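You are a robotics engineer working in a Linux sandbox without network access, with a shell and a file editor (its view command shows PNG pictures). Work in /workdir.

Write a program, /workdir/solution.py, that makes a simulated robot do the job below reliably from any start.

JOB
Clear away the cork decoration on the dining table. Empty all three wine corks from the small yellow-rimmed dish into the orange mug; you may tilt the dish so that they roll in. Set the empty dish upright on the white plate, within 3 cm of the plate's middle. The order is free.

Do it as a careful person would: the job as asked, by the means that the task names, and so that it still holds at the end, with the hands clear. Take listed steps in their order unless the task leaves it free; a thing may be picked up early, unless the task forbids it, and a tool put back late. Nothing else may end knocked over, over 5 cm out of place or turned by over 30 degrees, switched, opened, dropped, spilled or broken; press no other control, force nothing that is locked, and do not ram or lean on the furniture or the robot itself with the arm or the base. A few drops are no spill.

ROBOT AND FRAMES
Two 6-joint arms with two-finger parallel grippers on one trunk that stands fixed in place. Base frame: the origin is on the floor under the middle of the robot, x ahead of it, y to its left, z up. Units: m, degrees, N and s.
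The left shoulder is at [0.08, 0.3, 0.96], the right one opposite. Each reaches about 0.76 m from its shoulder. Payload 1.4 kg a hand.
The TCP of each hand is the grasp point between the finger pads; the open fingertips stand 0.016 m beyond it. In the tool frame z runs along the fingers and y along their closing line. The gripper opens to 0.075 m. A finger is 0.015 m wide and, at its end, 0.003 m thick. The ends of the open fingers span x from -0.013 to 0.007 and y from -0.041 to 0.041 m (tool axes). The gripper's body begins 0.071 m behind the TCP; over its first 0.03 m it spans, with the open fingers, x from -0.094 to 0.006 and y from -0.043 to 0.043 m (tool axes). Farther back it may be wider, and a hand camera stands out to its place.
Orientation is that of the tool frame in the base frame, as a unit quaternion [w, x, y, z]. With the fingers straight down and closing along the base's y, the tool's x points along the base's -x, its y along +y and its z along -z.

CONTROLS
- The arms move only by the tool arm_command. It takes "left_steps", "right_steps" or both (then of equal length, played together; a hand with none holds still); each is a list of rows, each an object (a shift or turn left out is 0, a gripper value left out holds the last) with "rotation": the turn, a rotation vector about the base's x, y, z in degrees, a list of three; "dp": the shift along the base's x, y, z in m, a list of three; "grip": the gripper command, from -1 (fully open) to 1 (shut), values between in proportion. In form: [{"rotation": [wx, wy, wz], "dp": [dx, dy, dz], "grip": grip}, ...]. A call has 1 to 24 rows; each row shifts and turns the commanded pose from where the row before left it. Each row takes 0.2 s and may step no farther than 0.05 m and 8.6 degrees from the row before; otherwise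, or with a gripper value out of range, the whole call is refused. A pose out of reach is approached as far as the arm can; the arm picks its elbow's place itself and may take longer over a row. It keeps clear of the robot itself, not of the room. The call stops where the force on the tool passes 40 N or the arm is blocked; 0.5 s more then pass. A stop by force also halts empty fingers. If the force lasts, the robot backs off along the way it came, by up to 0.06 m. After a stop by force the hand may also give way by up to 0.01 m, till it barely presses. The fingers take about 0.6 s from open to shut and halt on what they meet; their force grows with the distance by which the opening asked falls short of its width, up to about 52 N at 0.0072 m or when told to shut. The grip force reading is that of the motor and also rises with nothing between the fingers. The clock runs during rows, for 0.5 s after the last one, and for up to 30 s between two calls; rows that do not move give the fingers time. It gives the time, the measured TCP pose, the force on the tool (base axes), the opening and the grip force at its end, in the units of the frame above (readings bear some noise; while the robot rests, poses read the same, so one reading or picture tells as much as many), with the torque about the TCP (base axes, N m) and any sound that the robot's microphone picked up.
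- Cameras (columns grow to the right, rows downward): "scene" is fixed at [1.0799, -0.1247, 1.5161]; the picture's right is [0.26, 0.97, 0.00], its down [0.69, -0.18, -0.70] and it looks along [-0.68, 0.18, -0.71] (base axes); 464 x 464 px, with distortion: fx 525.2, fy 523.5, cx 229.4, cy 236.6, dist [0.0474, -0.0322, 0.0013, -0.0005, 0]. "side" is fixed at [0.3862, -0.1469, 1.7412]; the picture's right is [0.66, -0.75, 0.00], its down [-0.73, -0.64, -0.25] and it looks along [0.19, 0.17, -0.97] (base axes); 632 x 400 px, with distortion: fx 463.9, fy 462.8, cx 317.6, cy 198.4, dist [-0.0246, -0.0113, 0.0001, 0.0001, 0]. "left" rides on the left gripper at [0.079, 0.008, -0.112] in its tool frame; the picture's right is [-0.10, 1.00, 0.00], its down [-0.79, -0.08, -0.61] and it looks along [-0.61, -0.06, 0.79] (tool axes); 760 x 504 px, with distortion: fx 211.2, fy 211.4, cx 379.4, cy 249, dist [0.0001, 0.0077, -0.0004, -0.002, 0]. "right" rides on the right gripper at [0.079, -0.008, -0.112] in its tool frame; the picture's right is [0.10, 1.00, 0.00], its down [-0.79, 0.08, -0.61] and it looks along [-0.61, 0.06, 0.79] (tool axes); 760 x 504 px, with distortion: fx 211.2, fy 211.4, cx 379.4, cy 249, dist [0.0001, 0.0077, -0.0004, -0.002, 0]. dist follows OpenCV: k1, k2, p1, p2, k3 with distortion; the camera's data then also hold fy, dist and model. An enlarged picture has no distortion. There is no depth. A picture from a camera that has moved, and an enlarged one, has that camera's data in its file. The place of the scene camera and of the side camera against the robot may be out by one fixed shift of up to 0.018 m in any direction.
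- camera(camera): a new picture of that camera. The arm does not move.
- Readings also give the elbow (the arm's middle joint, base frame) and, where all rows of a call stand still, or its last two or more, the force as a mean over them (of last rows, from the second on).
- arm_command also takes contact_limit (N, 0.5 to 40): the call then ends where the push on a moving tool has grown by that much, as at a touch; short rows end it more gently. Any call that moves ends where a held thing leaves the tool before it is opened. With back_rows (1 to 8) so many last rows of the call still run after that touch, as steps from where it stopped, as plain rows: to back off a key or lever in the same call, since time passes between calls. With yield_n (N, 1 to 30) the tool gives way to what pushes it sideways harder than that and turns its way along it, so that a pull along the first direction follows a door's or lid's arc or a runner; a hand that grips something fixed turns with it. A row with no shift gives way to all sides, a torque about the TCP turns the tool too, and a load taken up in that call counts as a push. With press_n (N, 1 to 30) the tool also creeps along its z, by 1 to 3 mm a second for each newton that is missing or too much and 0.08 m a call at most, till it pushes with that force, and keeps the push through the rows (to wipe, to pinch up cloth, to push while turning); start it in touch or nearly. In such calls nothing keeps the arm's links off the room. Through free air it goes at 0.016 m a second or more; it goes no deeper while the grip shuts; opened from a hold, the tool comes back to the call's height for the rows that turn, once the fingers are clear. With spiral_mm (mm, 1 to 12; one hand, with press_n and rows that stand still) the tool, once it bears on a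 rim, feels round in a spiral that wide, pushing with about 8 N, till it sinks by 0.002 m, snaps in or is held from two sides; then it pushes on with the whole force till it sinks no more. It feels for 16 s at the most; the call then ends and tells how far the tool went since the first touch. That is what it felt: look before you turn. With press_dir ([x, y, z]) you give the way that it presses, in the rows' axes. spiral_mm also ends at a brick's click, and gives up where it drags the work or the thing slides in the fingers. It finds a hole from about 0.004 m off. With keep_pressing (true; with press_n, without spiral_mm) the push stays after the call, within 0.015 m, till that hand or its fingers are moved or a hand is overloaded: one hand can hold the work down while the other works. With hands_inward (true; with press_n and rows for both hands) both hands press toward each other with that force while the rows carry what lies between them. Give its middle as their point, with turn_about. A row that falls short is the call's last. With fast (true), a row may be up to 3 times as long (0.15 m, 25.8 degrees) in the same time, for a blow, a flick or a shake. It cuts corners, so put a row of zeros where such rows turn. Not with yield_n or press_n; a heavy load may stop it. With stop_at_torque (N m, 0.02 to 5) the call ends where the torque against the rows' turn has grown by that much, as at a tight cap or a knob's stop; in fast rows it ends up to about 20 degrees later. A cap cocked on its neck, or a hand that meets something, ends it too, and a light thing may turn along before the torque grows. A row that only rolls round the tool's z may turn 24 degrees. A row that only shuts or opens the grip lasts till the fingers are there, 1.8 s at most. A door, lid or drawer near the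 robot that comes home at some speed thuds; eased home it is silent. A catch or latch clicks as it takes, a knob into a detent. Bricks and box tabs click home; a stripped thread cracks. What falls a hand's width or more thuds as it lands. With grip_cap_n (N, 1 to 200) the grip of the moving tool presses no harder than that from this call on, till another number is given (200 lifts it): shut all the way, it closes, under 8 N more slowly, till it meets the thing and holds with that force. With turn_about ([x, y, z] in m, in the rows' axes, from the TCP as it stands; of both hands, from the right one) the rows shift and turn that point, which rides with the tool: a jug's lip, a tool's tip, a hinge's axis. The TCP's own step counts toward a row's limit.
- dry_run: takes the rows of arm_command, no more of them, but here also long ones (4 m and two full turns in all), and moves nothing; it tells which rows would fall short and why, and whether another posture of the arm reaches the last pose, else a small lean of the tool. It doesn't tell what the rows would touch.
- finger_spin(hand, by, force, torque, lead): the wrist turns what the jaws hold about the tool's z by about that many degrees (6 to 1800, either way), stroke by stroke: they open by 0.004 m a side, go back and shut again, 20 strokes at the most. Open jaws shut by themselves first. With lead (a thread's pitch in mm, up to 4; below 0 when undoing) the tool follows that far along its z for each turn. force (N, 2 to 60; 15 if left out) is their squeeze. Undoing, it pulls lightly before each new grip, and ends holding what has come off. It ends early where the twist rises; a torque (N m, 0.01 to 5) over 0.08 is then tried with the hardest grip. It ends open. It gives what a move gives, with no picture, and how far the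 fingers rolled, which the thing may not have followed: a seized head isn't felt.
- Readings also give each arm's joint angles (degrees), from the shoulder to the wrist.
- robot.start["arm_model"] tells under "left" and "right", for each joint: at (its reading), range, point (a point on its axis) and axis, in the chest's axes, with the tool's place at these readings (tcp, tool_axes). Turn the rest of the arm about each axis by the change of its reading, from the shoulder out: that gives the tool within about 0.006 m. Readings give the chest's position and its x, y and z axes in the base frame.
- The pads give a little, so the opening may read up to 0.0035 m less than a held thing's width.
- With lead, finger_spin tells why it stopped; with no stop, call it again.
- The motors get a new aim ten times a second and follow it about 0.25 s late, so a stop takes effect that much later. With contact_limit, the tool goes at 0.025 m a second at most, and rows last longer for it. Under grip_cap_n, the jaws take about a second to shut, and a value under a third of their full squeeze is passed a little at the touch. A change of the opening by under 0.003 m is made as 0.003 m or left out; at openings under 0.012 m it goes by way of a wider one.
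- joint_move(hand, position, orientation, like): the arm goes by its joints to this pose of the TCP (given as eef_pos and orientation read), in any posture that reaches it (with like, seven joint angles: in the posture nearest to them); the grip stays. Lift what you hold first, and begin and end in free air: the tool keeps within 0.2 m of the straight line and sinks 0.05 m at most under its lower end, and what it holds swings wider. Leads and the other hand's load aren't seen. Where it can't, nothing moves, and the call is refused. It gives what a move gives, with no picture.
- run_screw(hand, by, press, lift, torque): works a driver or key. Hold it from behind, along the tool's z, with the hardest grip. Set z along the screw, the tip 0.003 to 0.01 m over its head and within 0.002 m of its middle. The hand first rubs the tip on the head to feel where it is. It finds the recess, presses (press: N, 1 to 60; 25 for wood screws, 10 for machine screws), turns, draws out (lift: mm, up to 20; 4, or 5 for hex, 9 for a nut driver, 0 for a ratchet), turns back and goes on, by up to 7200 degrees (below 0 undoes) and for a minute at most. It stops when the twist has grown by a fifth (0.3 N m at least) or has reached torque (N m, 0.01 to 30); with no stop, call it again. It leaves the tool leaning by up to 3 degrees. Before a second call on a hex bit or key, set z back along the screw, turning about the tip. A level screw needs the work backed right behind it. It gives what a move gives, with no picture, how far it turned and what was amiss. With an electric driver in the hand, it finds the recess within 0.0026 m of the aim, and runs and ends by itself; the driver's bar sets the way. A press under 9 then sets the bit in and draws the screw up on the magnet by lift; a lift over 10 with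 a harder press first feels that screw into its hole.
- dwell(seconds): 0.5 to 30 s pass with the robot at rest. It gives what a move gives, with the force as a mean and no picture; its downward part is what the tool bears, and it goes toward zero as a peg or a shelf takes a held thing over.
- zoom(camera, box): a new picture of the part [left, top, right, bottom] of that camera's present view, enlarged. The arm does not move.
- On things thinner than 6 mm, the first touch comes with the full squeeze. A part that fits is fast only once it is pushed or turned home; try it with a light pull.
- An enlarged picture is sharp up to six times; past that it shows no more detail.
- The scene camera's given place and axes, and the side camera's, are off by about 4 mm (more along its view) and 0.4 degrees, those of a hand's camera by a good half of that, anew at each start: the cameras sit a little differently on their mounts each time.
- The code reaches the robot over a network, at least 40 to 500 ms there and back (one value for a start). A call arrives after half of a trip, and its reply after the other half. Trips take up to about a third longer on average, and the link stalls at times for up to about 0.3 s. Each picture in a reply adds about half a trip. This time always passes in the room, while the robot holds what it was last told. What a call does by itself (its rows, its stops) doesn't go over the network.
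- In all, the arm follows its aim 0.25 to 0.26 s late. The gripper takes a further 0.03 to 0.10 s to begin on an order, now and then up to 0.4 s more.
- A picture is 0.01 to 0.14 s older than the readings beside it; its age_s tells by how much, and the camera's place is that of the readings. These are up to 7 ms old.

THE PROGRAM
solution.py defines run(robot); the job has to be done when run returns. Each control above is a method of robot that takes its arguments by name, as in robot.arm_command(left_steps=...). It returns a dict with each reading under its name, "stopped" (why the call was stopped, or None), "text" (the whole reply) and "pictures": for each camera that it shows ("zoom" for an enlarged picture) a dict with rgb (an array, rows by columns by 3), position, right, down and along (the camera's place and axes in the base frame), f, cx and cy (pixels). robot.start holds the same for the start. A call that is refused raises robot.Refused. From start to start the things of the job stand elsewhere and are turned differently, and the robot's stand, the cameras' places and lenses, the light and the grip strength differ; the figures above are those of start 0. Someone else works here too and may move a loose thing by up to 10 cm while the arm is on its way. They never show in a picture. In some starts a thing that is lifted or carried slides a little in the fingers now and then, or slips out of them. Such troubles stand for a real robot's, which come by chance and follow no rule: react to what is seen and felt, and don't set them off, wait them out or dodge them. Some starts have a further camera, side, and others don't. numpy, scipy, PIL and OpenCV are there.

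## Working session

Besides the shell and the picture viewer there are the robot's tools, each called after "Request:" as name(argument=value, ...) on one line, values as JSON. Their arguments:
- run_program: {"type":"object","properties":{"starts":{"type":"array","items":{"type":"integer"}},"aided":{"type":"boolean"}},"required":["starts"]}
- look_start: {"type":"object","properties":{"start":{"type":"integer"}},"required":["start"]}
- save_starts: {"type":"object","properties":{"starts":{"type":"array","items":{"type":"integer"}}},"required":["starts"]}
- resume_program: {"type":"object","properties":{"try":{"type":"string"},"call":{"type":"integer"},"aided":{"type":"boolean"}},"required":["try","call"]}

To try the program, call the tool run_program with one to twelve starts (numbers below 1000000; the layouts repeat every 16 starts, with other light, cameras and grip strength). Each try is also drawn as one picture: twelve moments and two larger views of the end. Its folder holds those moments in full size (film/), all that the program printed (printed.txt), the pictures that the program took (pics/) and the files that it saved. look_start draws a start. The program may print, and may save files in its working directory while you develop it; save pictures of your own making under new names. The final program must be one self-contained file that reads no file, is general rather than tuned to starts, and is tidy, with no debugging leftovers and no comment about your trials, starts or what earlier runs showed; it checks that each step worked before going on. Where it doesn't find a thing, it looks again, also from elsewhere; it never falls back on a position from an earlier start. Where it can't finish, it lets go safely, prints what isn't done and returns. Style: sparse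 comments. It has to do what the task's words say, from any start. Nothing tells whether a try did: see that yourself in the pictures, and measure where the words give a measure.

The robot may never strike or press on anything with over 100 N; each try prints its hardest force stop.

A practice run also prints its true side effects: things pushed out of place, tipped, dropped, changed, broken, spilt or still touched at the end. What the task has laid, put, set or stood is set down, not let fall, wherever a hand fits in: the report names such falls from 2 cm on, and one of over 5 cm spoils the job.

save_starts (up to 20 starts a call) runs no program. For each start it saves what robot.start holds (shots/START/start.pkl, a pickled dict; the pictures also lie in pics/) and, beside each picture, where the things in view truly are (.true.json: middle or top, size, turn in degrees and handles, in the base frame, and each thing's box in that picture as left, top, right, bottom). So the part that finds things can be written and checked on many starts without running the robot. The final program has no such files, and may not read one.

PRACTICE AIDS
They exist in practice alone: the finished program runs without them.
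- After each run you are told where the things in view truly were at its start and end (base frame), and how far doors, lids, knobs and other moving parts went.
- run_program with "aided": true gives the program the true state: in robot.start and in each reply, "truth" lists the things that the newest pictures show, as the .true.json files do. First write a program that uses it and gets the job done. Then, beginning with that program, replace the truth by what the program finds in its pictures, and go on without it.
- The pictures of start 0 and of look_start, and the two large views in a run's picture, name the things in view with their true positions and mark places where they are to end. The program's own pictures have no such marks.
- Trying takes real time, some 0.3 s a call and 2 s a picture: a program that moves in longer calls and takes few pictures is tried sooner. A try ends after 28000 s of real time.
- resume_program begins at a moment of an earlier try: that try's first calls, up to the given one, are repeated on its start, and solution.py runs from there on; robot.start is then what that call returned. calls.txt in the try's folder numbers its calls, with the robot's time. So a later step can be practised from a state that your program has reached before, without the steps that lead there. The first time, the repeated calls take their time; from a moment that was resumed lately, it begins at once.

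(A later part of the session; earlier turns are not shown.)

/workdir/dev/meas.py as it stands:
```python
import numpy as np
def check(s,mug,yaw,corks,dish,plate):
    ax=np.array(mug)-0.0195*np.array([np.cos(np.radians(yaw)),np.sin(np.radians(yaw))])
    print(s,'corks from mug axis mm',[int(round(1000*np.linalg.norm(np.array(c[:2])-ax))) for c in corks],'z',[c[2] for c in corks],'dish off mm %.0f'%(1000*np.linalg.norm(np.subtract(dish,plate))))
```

View /workdir/pics/b.png

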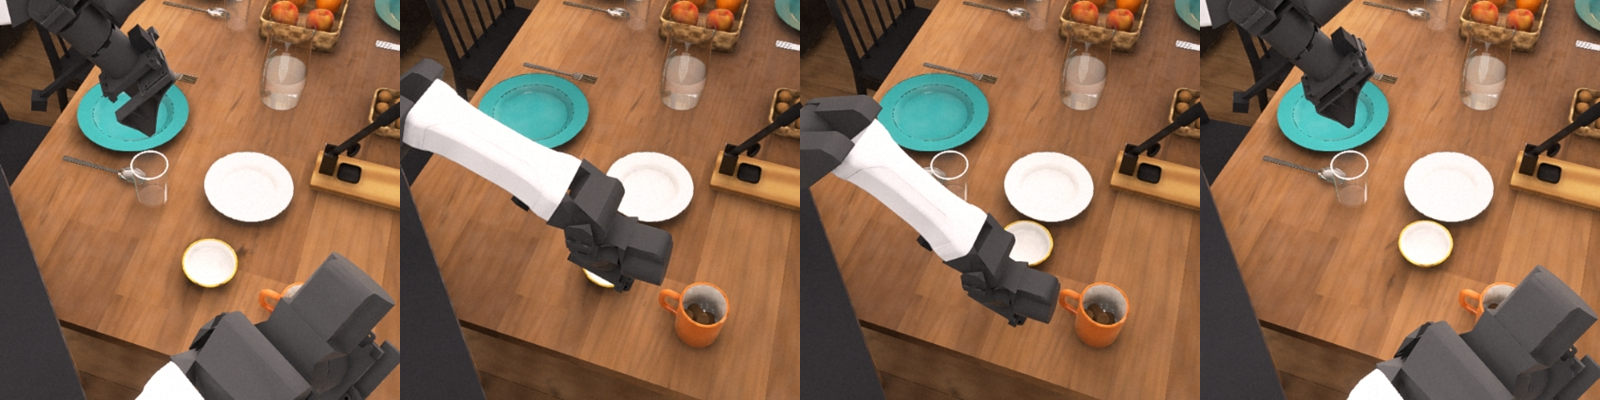

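Request:
run_program(starts=[700000,710001,720002,730003,812345,823456,834567,845678,856789,867890,878901,889012], aided=false)

```text
start 700000: the program ran to its end; ended at 250 s after 208 calls; force stops 0; side effects: none; picture: runs/031_start700000/film.png
truly, at the start (base frame, m): wine cork middle [0.51, 0.025, 0.768], turned 43.0 degrees; mug middle [0.595, -0.195, 0.795], turned -156.0 degrees; wine cork middle [0.533, 0.004, 0.786], turned 53.0 degrees; wine cork middle [0.531, 0.035, 0.772], turned 43.0 degrees; small dish middle [0.516, 0.021, 0.765], turned 45.0 degrees; side plate middle [0.699, 0.166, 0.762], turned 45.0 degrees; tumbler middle [0.484, 0.223, 0.8], turned 45.0 degrees; spoon middle [0.42, 0.336, 0.752], turned -135.0 degrees
truly, at the end (base frame, m): wine cork middle [0.597, -0.173, 0.777], turned 19.0 degrees; mug middle [0.595, -0.195, 0.795], turned -156.0 degrees; wine cork middle [0.604, -0.199, 0.777], turned -50.0 degrees; wine cork middle [0.624, -0.186, 0.767], turned 14.0 degrees; small dish middle [0.691, 0.172, 0.77], turned 39.0 degrees; side plate middle [0.699, 0.166, 0.762], turned 46.0 degrees; tumbler middle [0.484, 0.223, 0.8], turned 45.0 degrees; spoon middle [0.42, 0.336, 0.752], turned -135.0 degrees; dinner plate middle [0.537, 0.452, 0.762], turned 45.0 degrees
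truly, parts that move: nutcracker lever turns from 0 (shut) to 60 (open) degrees: 0.1 at the start, 0.1 to 0.1 on the way, 0.1 at the end

start 710001: the program ran to its end; ended at 299 s after 213 calls; force stops 0; side effects: none; picture: runs/031_start710001/film.png
truly, at the start (base frame, m): wine cork middle [0.475, 0.061, 0.768], turned 43.0 degrees; mug middle [0.498, -0.113, 0.795], turned 156.0 degrees; wine cork middle [0.498, 0.039, 0.786], turned 53.0 degrees; wine cork middle [0.496, 0.071, 0.772], turned 43.0 degrees; small dish middle [0.481, 0.057, 0.765], turned 45.0 degrees; side plate middle [0.588, 0.197, 0.762], turned 48.0 degrees; tumbler middle [0.449, 0.258, 0.8], turned 45.0 degrees; spoon middle [0.385, 0.372, 0.752], turned -135.0 degrees
truly, at the end (base frame, m): wine cork middle [0.507, -0.13, 0.767], turned 44.0 degrees; mug middle [0.5, -0.113, 0.795], turned 151.0 degrees; wine cork middle [0.522, -0.114, 0.79], turned 38.0 degrees; small dish middle [0.59, 0.198, 0.77], turned 37.0 degrees; side plate middle [0.588, 0.197, 0.762], turned 48.0 degrees; tumbler middle [0.449, 0.258, 0.8], turned 45.0 degrees; spoon middle [0.385, 0.372, 0.752], turned -135.0 degrees; dinner plate middle [0.502, 0.488, 0.762], turned 45.0 degrees
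truly, parts that move: nutcracker lever turns from 0 (shut) to 60 (open) degrees: 0.1 at the start, 0.1 to 0.1 on the way, 0.1 at the end

start 720002: the program ran to its end; ended at 257 s after 208 calls; force stops 0; side effects: none; picture: runs/031_start720002/film.png
truly, at the start (base frame, m): wine cork middle [0.475, 0.061, 0.768], turned 43.0 degrees; mug middle [0.549, -0.044, 0.795], turned -157.0 degrees; wine cork middle [0.498, 0.039, 0.786], turned 53.0 degrees; wine cork middle [0.496, 0.071, 0.772], turned 43.0 degrees; small dish middle [0.481, 0.057, 0.765], turned 45.0 degrees; side plate middle [0.653, 0.235, 0.762], turned 127.0 degrees; tumbler middle [0.449, 0.258, 0.8], turned 45.0 degrees; spoon middle [0.385, 0.372, 0.752], turned -135.0 degrees
truly, at the end (base frame, m): wine cork middle [0.551, -0.04, 0.788], turned 9.0 degrees; mug middle [0.549, -0.044, 0.795], turned -157.0 degrees; wine cork middle [0.575, -0.039, 0.767], turned 126.0 degrees; wine cork middle [0.57, -0.018, 0.78], turned 75.0 degrees; small dish middle [0.651, 0.237, 0.77], turned 51.0 degrees; side plate middle [0.653, 0.235, 0.762], turned 127.0 degrees; tumbler middle [0.449, 0.258, 0.8], turned 45.0 degrees; spoon middle [0.385, 0.372, 0.752], turned -135.0 degrees; dinner plate middle [0.502, 0.488, 0.762], turned 45.0 degrees
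truly, parts that move: nutcracker lever turns from 0 (shut) to 60 (open) degrees: 0.1 at the start, 0.1 to 0.1 on the way, 0.1 at the end

start 730003: the program ran to its end; ended at 210 s after 203 calls; force stops 0; side effects: none; picture: runs/031_start730003/film.png
truly, at the start (base frame, m): wine cork middle [0.475, 0.06, 0.768], turned 43.0 degrees; mug middle [0.57, -0.108, 0.795], turned 133.0 degrees; wine cork middle [0.498, 0.039, 0.786], turned 53.0 degrees; wine cork middle [0.496, 0.071, 0.772], turned 43.0 degrees; small dish middle [0.481, 0.056, 0.765], turned 45.0 degrees; side plate middle [0.636, 0.22, 0.762], turned 146.0 degrees; tumbler middle [0.449, 0.258, 0.8], turned 45.0 degrees; spoon middle [0.385, 0.372, 0.752], turned -135.0 degrees
truly, at the end (base frame, m): wine cork middle [0.575, -0.105, 0.777], turned -100.0 degrees; mug middle [0.57, -0.108, 0.795], turned 133.0 degrees; wine cork middle [0.572, -0.133, 0.777], turned -24.0 degrees; wine cork middle [0.597, -0.124, 0.767], turned -10.0 degrees; small dish middle [0.638, 0.219, 0.77], turned 50.0 degrees; side plate middle [0.636, 0.22, 0.762], turned 146.0 degrees; tumbler middle [0.449, 0.258, 0.8], turned 45.0 degrees; spoon middle [0.385, 0.372, 0.752], turned -135.0 degrees; dinner plate middle [0.502, 0.488, 0.762], turned 45.0 degrees
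truly, parts that move: nutcracker lever turns from 0 (shut) to 60 (open) degrees: 0.1 at the start, 0.1 to 0.1 on the way, 0.1 at the end

start 812345: the program ran to its end; ended at 268 s after 264 calls; force stops 0; side effects: none; picture: runs/031_start812345/film.png
truly, at the start (base frame, m): wine cork middle [0.51, 0.025, 0.768], turned 43.0 degrees; mug middle [0.574, -0.179, 0.795], turned 54.0 degrees; wine cork middle [0.533, 0.004, 0.786], turned 53.0 degrees; wine cork middle [0.531, 0.036, 0.772], turned 43.0 degrees; small dish middle [0.516, 0.021, 0.765], turned 45.0 degrees; side plate middle [0.636, 0.133, 0.762], turned 143.0 degrees; tumbler middle [0.484, 0.223, 0.8], turned 45.0 degrees; spoon middle [0.42, 0.337, 0.752], turned -135.0 degrees
truly, at the end (base frame, m): wine cork middle [0.55, -0.196, 0.787], turned 10.0 degrees; mug middle [0.574, -0.179, 0.795], turned 54.0 degrees; wine cork middle [0.57, -0.186, 0.807], turned -28.0 degrees; small dish middle [0.638, 0.135, 0.77], turned 53.0 degrees; side plate middle [0.636, 0.133, 0.762], turned 143.0 degrees; tumbler middle [0.484, 0.223, 0.8], turned 45.0 degrees; spoon middle [0.42, 0.337, 0.752], turned -135.0 degrees; dinner plate middle [0.537, 0.453, 0.762], turned 45.0 degrees
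truly, parts that move: nutcracker lever turns from 0 (shut) to 60 (open) degrees: 0.1 at the start, 0.1 to 0.1 on the way, 0.1 at the end

start 823456: the program ran to its end; ended at 297 s after 263 calls; force stops 0; side effects: none; picture: runs/031_start823456/film.png
truly, at the start (base frame, m): wine cork middle [0.51, 0.025, 0.768], turned 43.0 degrees; mug middle [0.595, -0.195, 0.795], turned -156.0 degrees; wine cork middle [0.533, 0.004, 0.786], turned 53.0 degrees; wine cork middle [0.531, 0.036, 0.772], turned 43.0 degrees; small dish middle [0.516, 0.021, 0.765], turned 45.0 degrees; side plate middle [0.699, 0.166, 0.762], turned 46.0 degrees; tumbler middle [0.484, 0.223, 0.8], turned 45.0 degrees; spoon middle [0.42, 0.337, 0.752], turned -135.0 degrees
truly, at the end (base frame, m): wine cork middle [0.596, -0.19, 0.811], turned 22.0 degrees; mug middle [0.595, -0.195, 0.795], turned -156.0 degrees; wine cork middle [0.624, -0.185, 0.811], turned 25.0 degrees; small dish middle [0.698, 0.169, 0.77], turned 29.0 degrees; side plate middle [0.699, 0.166, 0.762], turned 46.0 degrees; tumbler middle [0.484, 0.223, 0.8], turned 45.0 degrees; spoon middle [0.42, 0.337, 0.752], turned -135.0 degrees; dinner plate middle [0.537, 0.453, 0.762], turned 45.0 degrees
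truly, parts that move: nutcracker lever turns from 0 (shut) to 60 (open) degrees: 0.1 at the start, 0.1 to 0.1 on the way, 0.1 at the end

start 834567: the program ran to its end; ended at 307 s after 209 calls; force stops 0; side effects: none; picture: runs/031_start834567/film.png
truly, at the start (base frame, m): wine cork middle [0.51, 0.096, 0.768], turned 43.0 degrees; mug middle [0.487, -0.044, 0.795], turned -55.0 degrees; wine cork middle [0.533, 0.075, 0.786], turned 53.0 degrees; wine cork middle [0.531, 0.106, 0.772], turned 43.0 degrees; small dish middle [0.516, 0.092, 0.765], turned 45.0 degrees; side plate middle [0.652, 0.253, 0.762], turned 134.0 degrees; tumbler middle [0.484, 0.293, 0.8], turned 45.0 degrees; spoon middle [0.42, 0.407, 0.752], turned -135.0 degrees
truly, at the end (base frame, m): wine cork middle [0.468, -0.037, 0.771], turned 58.0 degrees; mug middle [0.487, -0.044, 0.795], turned -55.0 degrees; wine cork middle [0.482, -0.016, 0.767], turned -112.0 degrees; wine cork middle [0.483, -0.029, 0.787], turned 46.0 degrees; small dish middle [0.65, 0.254, 0.77], turned 48.0 degrees; side plate middle [0.652, 0.253, 0.762], turned 134.0 degrees; tumbler middle [0.484, 0.293, 0.8], turned 45.0 degrees; spoon middle [0.42, 0.407, 0.752], turned -135.0 degrees; dinner plate middle [0.537, 0.523, 0.762], turned 45.0 degrees
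truly, parts that move: nutcracker lever turns from 0 (shut) to 60 (open) degrees: 0.1 at the start, 0.1 to 0.1 on the way, 0.1 at the end

start 845678: the program ran to its end; ended at 305 s after 269 calls; force stops 0; side effects: none; picture: runs/031_start845678/film.png
truly, at the start (base frame, m): wine cork middle [0.475, 0.061, 0.768], turned 43.0 degrees; mug middle [0.542, -0.113, 0.795], turned -101.0 degrees; wine cork middle [0.498, 0.039, 0.786], turned 53.0 degrees; wine cork middle [0.496, 0.071, 0.772], turned 43.0 degrees; small dish middle [0.481, 0.057, 0.765], turned 45.0 degrees; side plate middle [0.655, 0.248, 0.762], turned -57.0 degrees; tumbler middle [0.449, 0.258, 0.8], turned 45.0 degrees; spoon middle [0.385, 0.372, 0.752], turned -135.0 degrees
truly, at the end (base frame, m): wine cork middle [0.534, -0.101, 0.767], turned 27.0 degrees; mug middle [0.542, -0.113, 0.795], turned -101.0 degrees; wine cork middle [0.554, -0.087, 0.767], turned 30.0 degrees; wine cork middle [0.545, -0.095, 0.787], turned 29.0 degrees; small dish middle [0.657, 0.249, 0.77], turned 47.0 degrees; side plate middle [0.655, 0.248, 0.762], turned -57.0 degrees; tumbler middle [0.449, 0.258, 0.8], turned 45.0 degrees; spoon middle [0.385, 0.372, 0.752], turned -135.0 degrees; dinner plate middle [0.502, 0.488, 0.762], turned 45.0 degrees
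truly, parts that move: nutcracker lever turns from 0 (shut) to 60 (open) degrees: 0.1 at the start, 0.1 to 0.1 on the way, 0.1 at the end

start 856789: the program ran to its end; ended at 255 s after 203 calls; force stops 0; side effects: none; picture: runs/031_start856789/film.png
truly, at the start (base frame, m): wine cork middle [0.475, 0.131, 0.768], turned 43.0 degrees; mug middle [0.436, -0.011, 0.795], turned -83.0 degrees; wine cork middle [0.498, 0.11, 0.786], turned 53.0 degrees; wine cork middle [0.496, 0.142, 0.772], turned 43.0 degrees; small dish middle [0.481, 0.127, 0.765], turned 45.0 degrees; side plate middle [0.656, 0.305, 0.762], turned 122.0 degrees; tumbler middle [0.449, 0.329, 0.8], turned 45.0 degrees; spoon middle [0.385, 0.443, 0.752], turned -135.0 degrees; dinner plate middle [0.502, 0.559, 0.762], turned 45.0 degrees
truly, at the end (base frame, m): wine cork middle [0.426, -0.006, 0.787], turned 107.0 degrees; mug middle [0.436, -0.011, 0.795], turned -83.0 degrees; wine cork middle [0.429, 0.012, 0.767], turned 32.0 degrees; wine cork middle [0.454, 0.014, 0.777], turned 110.0 degrees; small dish middle [0.654, 0.307, 0.77], turned 56.0 degrees; side plate middle [0.656, 0.305, 0.762], turned 122.0 degrees; tumbler middle [0.449, 0.329, 0.8], turned 45.0 degrees; spoon middle [0.385, 0.443, 0.752], turned -135.0 degrees
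truly, parts that move: nutcracker lever turns from 0 (shut) to 60 (open) degrees: 0.1 at the start, 0.1 to 0.1 on the way, 0.1 at the end

start 867890: the program ran to its end; ended at 206 s after 192 calls; force stops 0; side effects: none; picture: runs/031_start867890/film.png
truly, at the start (base frame, m): wine cork middle [0.475, 0.061, 0.768], turned 43.0 degrees; mug middle [0.549, -0.044, 0.795], turned -157.0 degrees; wine cork middle [0.498, 0.039, 0.786], turned 53.0 degrees; wine cork middle [0.496, 0.071, 0.772], turned 43.0 degrees; small dish middle [0.481, 0.057, 0.765], turned 45.0 degrees; side plate middle [0.653, 0.235, 0.762], turned 127.0 degrees; tumbler middle [0.449, 0.258, 0.8], turned 45.0 degrees; spoon middle [0.385, 0.372, 0.752], turned -135.0 degrees
truly, at the end (base frame, m): wine cork middle [0.553, -0.024, 0.78], turned 46.0 degrees; mug middle [0.549, -0.044, 0.795], turned -157.0 degrees; wine cork middle [0.575, -0.04, 0.767], turned 129.0 degrees; wine cork middle [0.573, -0.033, 0.789], turned -5.0 degrees; small dish middle [0.652, 0.232, 0.77], turned 51.0 degrees; side plate middle [0.653, 0.235, 0.762], turned 127.0 degrees; tumbler middle [0.449, 0.258, 0.8], turned 45.0 degrees; spoon middle [0.385, 0.372, 0.752], turned -135.0 degrees; dinner plate middle [0.502, 0.488, 0.762], turned 45.0 degrees
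truly, parts that move: nutcracker lever turns from 0 (shut) to 60 (open) degrees: 0.1 at the start, 0.1 to 0.1 on the way, 0.1 at the end

start 878901: the program ran to its end; ended at 327 s after 251 calls; force stops 0; side effects: none; picture: runs/031_start878901/film.png
truly, at the start (base frame, m): wine cork middle [0.475, 0.131, 0.768], turned 43.0 degrees; mug middle [0.436, -0.011, 0.795], turned -83.0 degrees; wine cork middle [0.498, 0.11, 0.786], turned 53.0 degrees; wine cork middle [0.496, 0.142, 0.772], turned 43.0 degrees; small dish middle [0.481, 0.127, 0.765], turned 45.0 degrees; side plate middle [0.656, 0.305, 0.762], turned 122.0 degrees; tumbler middle [0.449, 0.329, 0.8], turned 45.0 degrees; spoon middle [0.385, 0.443, 0.752], turned -135.0 degrees
truly, at the end (base frame, m): wine cork middle [0.439, 0.022, 0.778], turned -29.0 degrees; mug middle [0.436, -0.011, 0.795], turned -83.0 degrees; wine cork middle [0.425, 0.007, 0.767], turned 37.0 degrees; wine cork middle [0.442, 0.001, 0.787], turned -112.0 degrees; small dish middle [0.659, 0.306, 0.77], turned 54.0 degrees; side plate middle [0.656, 0.305, 0.762], turned 122.0 degrees; tumbler middle [0.449, 0.329, 0.8], turned 45.0 degrees; spoon middle [0.385, 0.443, 0.752], turned -135.0 degrees
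truly, parts that move: nutcracker lever turns from 0 (shut) to 60 (open) degrees: 0.1 at the start, 0.1 to 0.1 on the way, 0.1 at the end

start 889012: the program ran to its end; ended at 330 s after 202 calls; force stops 0; side effects: none; picture: runs/031_start889012/film.png
truly, at the start (base frame, m): wine cork middle [0.475, 0.061, 0.768], turned 43.0 degrees; mug middle [0.404, -0.047, 0.795], turned 126.0 degrees; wine cork middle [0.498, 0.039, 0.786], turned 53.0 degrees; wine cork middle [0.496, 0.071, 0.772], turned 43.0 degrees; small dish middle [0.481, 0.057, 0.765], turned 45.0 degrees; side plate middle [0.642, 0.229, 0.762], turned 148.0 degrees; tumbler middle [0.449, 0.258, 0.8], turned 45.0 degrees; spoon middle [0.385, 0.372, 0.752], turned -135.0 degrees
truly, at the end (base frame, m): wine cork middle [0.403, -0.072, 0.787], turned 8.0 degrees; mug middle [0.404, -0.047, 0.795], turned 126.0 degrees; wine cork middle [0.411, -0.062, 0.767], turned 68.0 degrees; wine cork middle [0.422, -0.042, 0.777], turned -2.0 degrees; small dish middle [0.641, 0.232, 0.77], turned 49.0 degrees; side plate middle [0.642, 0.229, 0.762], turned 148.0 degrees; tumbler middle [0.449, 0.258, 0.8], turned 45.0 degrees; spoon middle [0.385, 0.372, 0.752], turned -135.0 degrees; dinner plate middle [0.502, 0.488, 0.762], turned 45.0 degrees
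truly, parts that move: nutcracker lever turns from 0 (shut) to 60 (open) degrees: 0.1 at the start, 0.1 to 0.1 on the way, 0.1 at the end
```

```bash
cd /workdir/dev && python3 - <<'E'
from meas import check
check(700000,(.595,-.195),-156,[(.597,-.173,.777),(.604,-.199,.777),(.624,-.186,.767)],(.691,.172),(.699,.166))
check(710001,(.5,-.113),151,[(.507,-.13,.767),(.522,-.114,.79)],(.59,.198),(.588,.197))
check(720002,(.549,-.044),-157,[(.551,-.04,.788),(.575,-.039,.767),(.57,-.018,.78)],(.651,.237),(.653,.235))
check(730003,(.57,-.108),133,[(.575,-.105,.777),(.572,-.133,.777),(.597,-.124,.767)],(.638,.219),(.636,.22))
check(812345,(.574,-.179),54,[(.55,-.196,.787),(.57,-.186,.807)],(.638,.135),(.636,.133))
check(823456,(.595,-.195),-156,[(.596,-.19,.811),(.624,-.185,.811)],(.698,.169),(.699,.166))
check(834567,(.487,-.044),-55,[(.468,-.037,.771),(.482,-.016,.767),(.483,-.029,.787)],(.65,.254),(.652,.253))
check(845678,(.542,-.113),-101,[(.534,-.101,.767),(.554,-.087,.767),(.545,-.095,.787)],(.657,.249),(.655,.248))
check(856789,(.436,-.011),-83,[(.426,-.006,.787),(.429,.012,.767),(.454,.014,.777)],(.654,.307),(.656,.305))
check(867890,(.549,-.044),-157,[(.553,-.024,.78),(.575,-.04,.767),(.573,-.033,.789)],(.652,.232),(.653,.235))
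check(878901,(.436,-.011),-83,[(.439,.022,.778),(.425,.007,.767),(.442,.001,.787)],(.659,.306),(.656,.305))
check(889012,(.404,-.047),126,[(.403,-.072,.787),(.411,-.062,.767),(.422,-.042,.777)],(.641,.232),(.642,.229))
E
cd /workdir; python3 dev/mugsheet.py 031_start710001 031_start812345 031_start823456; cat runs/031_*/printed.txt; cmp solution.py runs/031_start889012/solution.py && cmp solution.py runs/030_start540004/solution.py && echo identical
```

```text
700000 corks from mug axis mm [21, 15, 11] z [0.777, 0.777, 0.767] dish off mm 10
710001 corks from mug axis mm [13, 10] z [0.767, 0.79] dish off mm 2
720002 corks from mug axis mm [16, 8, 19] z [0.788, 0.767, 0.78] dish off mm 3
730003 corks from mug axis mm [19, 16, 14] z [0.777, 0.777, 0.767] dish off mm 2
812345 corks from mug axis mm [13, 12] z [0.787, 0.807] dish off mm 3
823456 corks from mug axis mm [17, 11] z [0.811, 0.811] dish off mm 3
834567 corks from mug axis mm [12, 14, 7] z [0.771, 0.767, 0.787] dish off mm 2
845678 corks from mug axis mm [14, 11, 1] z [0.767, 0.767, 0.787] dish off mm 2
856789 corks from mug axis mm [16, 6, 21] z [0.787, 0.767, 0.777] dish off mm 3
867890 corks from mug axis mm [19, 9, 7] z [0.78, 0.767, 0.789] dish off mm 3
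878901 corks from mug axis mm [15, 9, 11] z [0.778, 0.767, 0.787] dish off mm 3
889012 corks from mug axis mm [16, 5, 22] z [0.787, 0.767, 0.777] dish off mm 3
identical
```

View /workdir/pics/a.png

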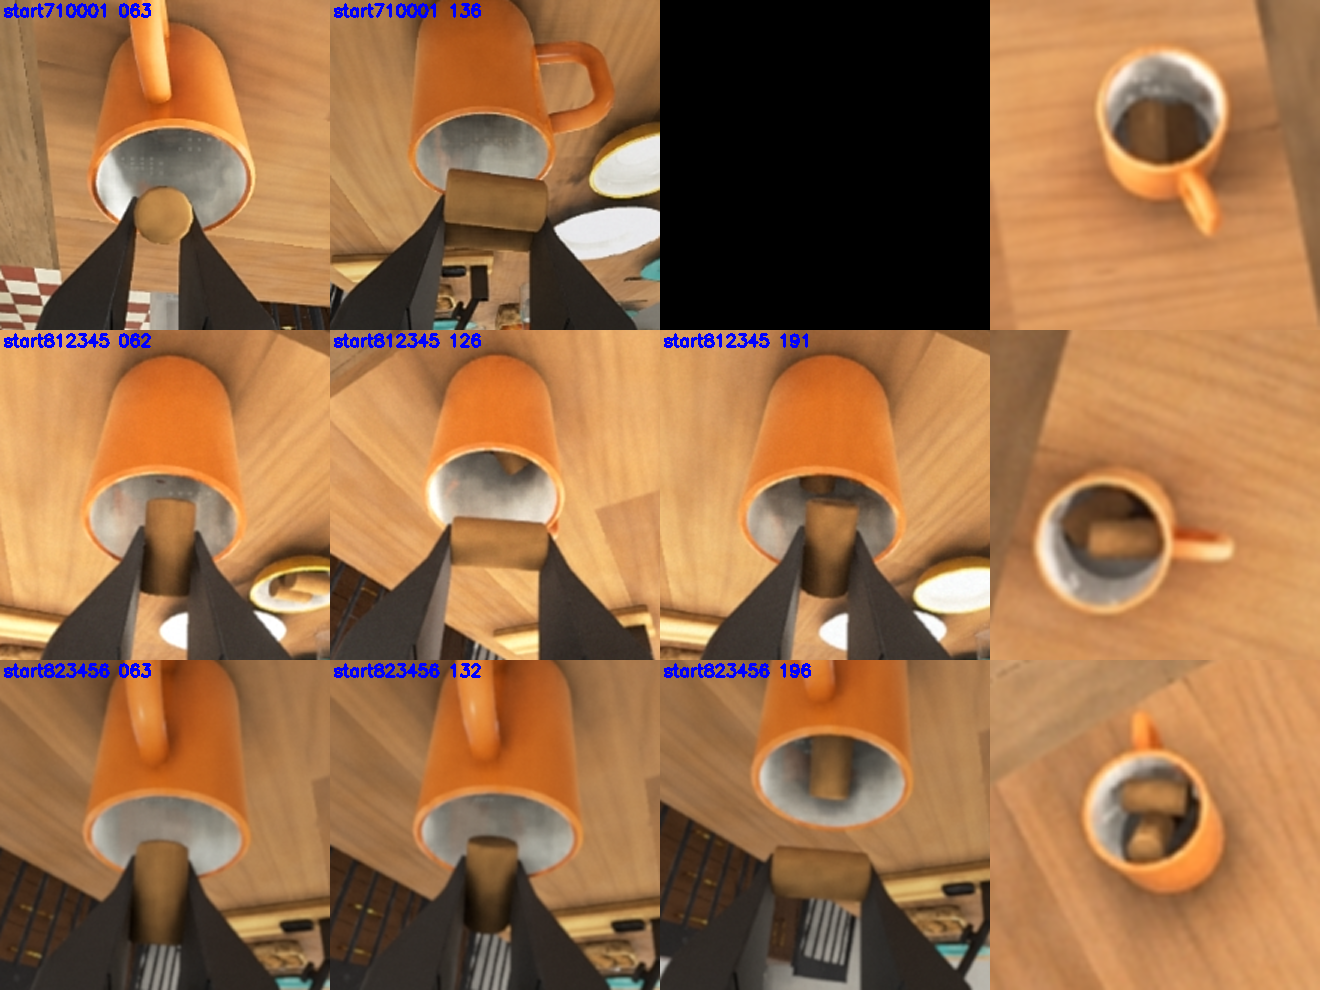

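View /workdir/runs/031_start710001/film.png

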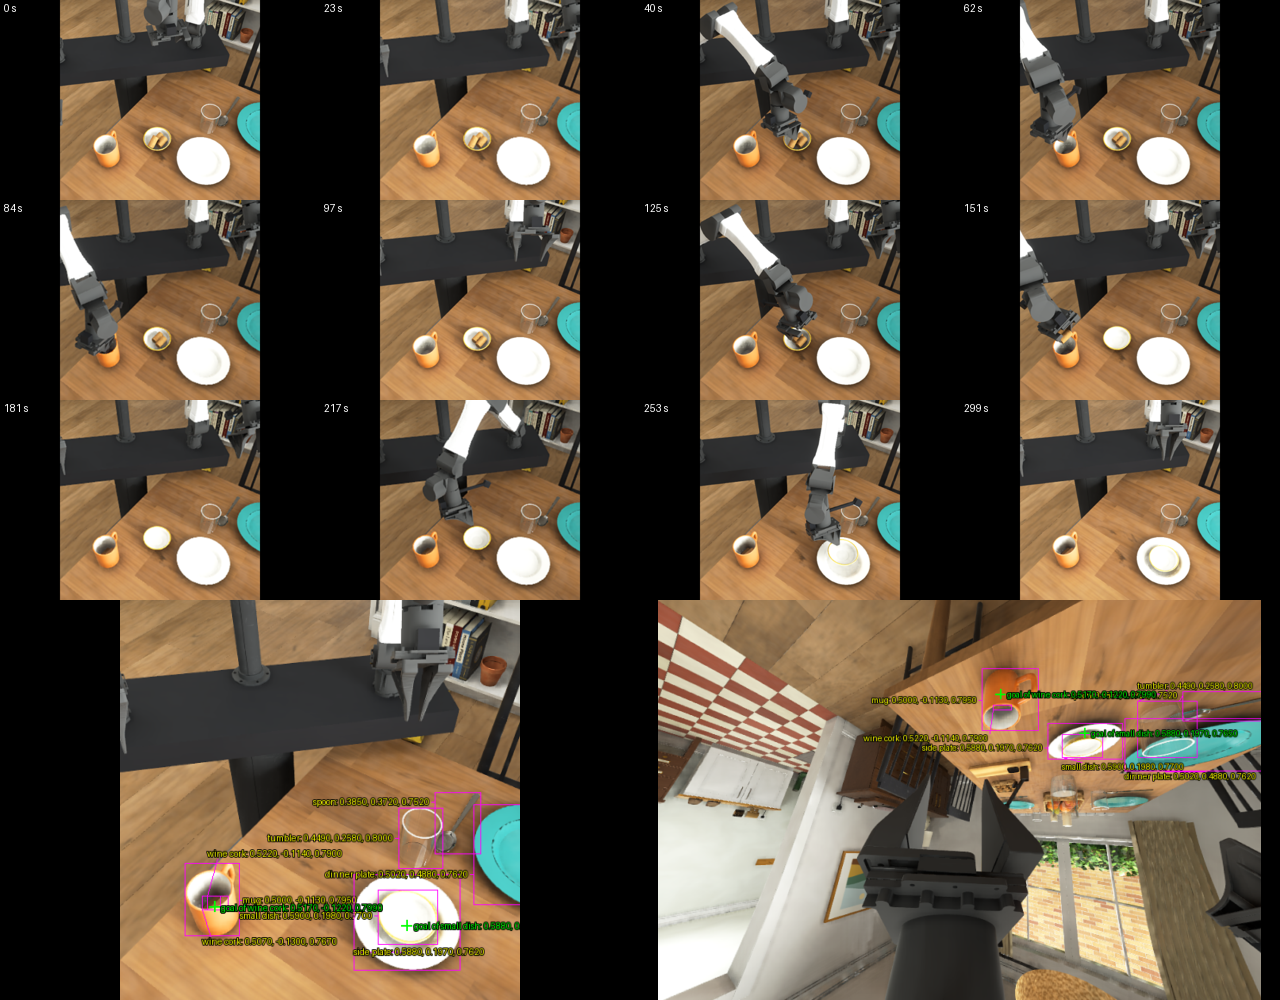

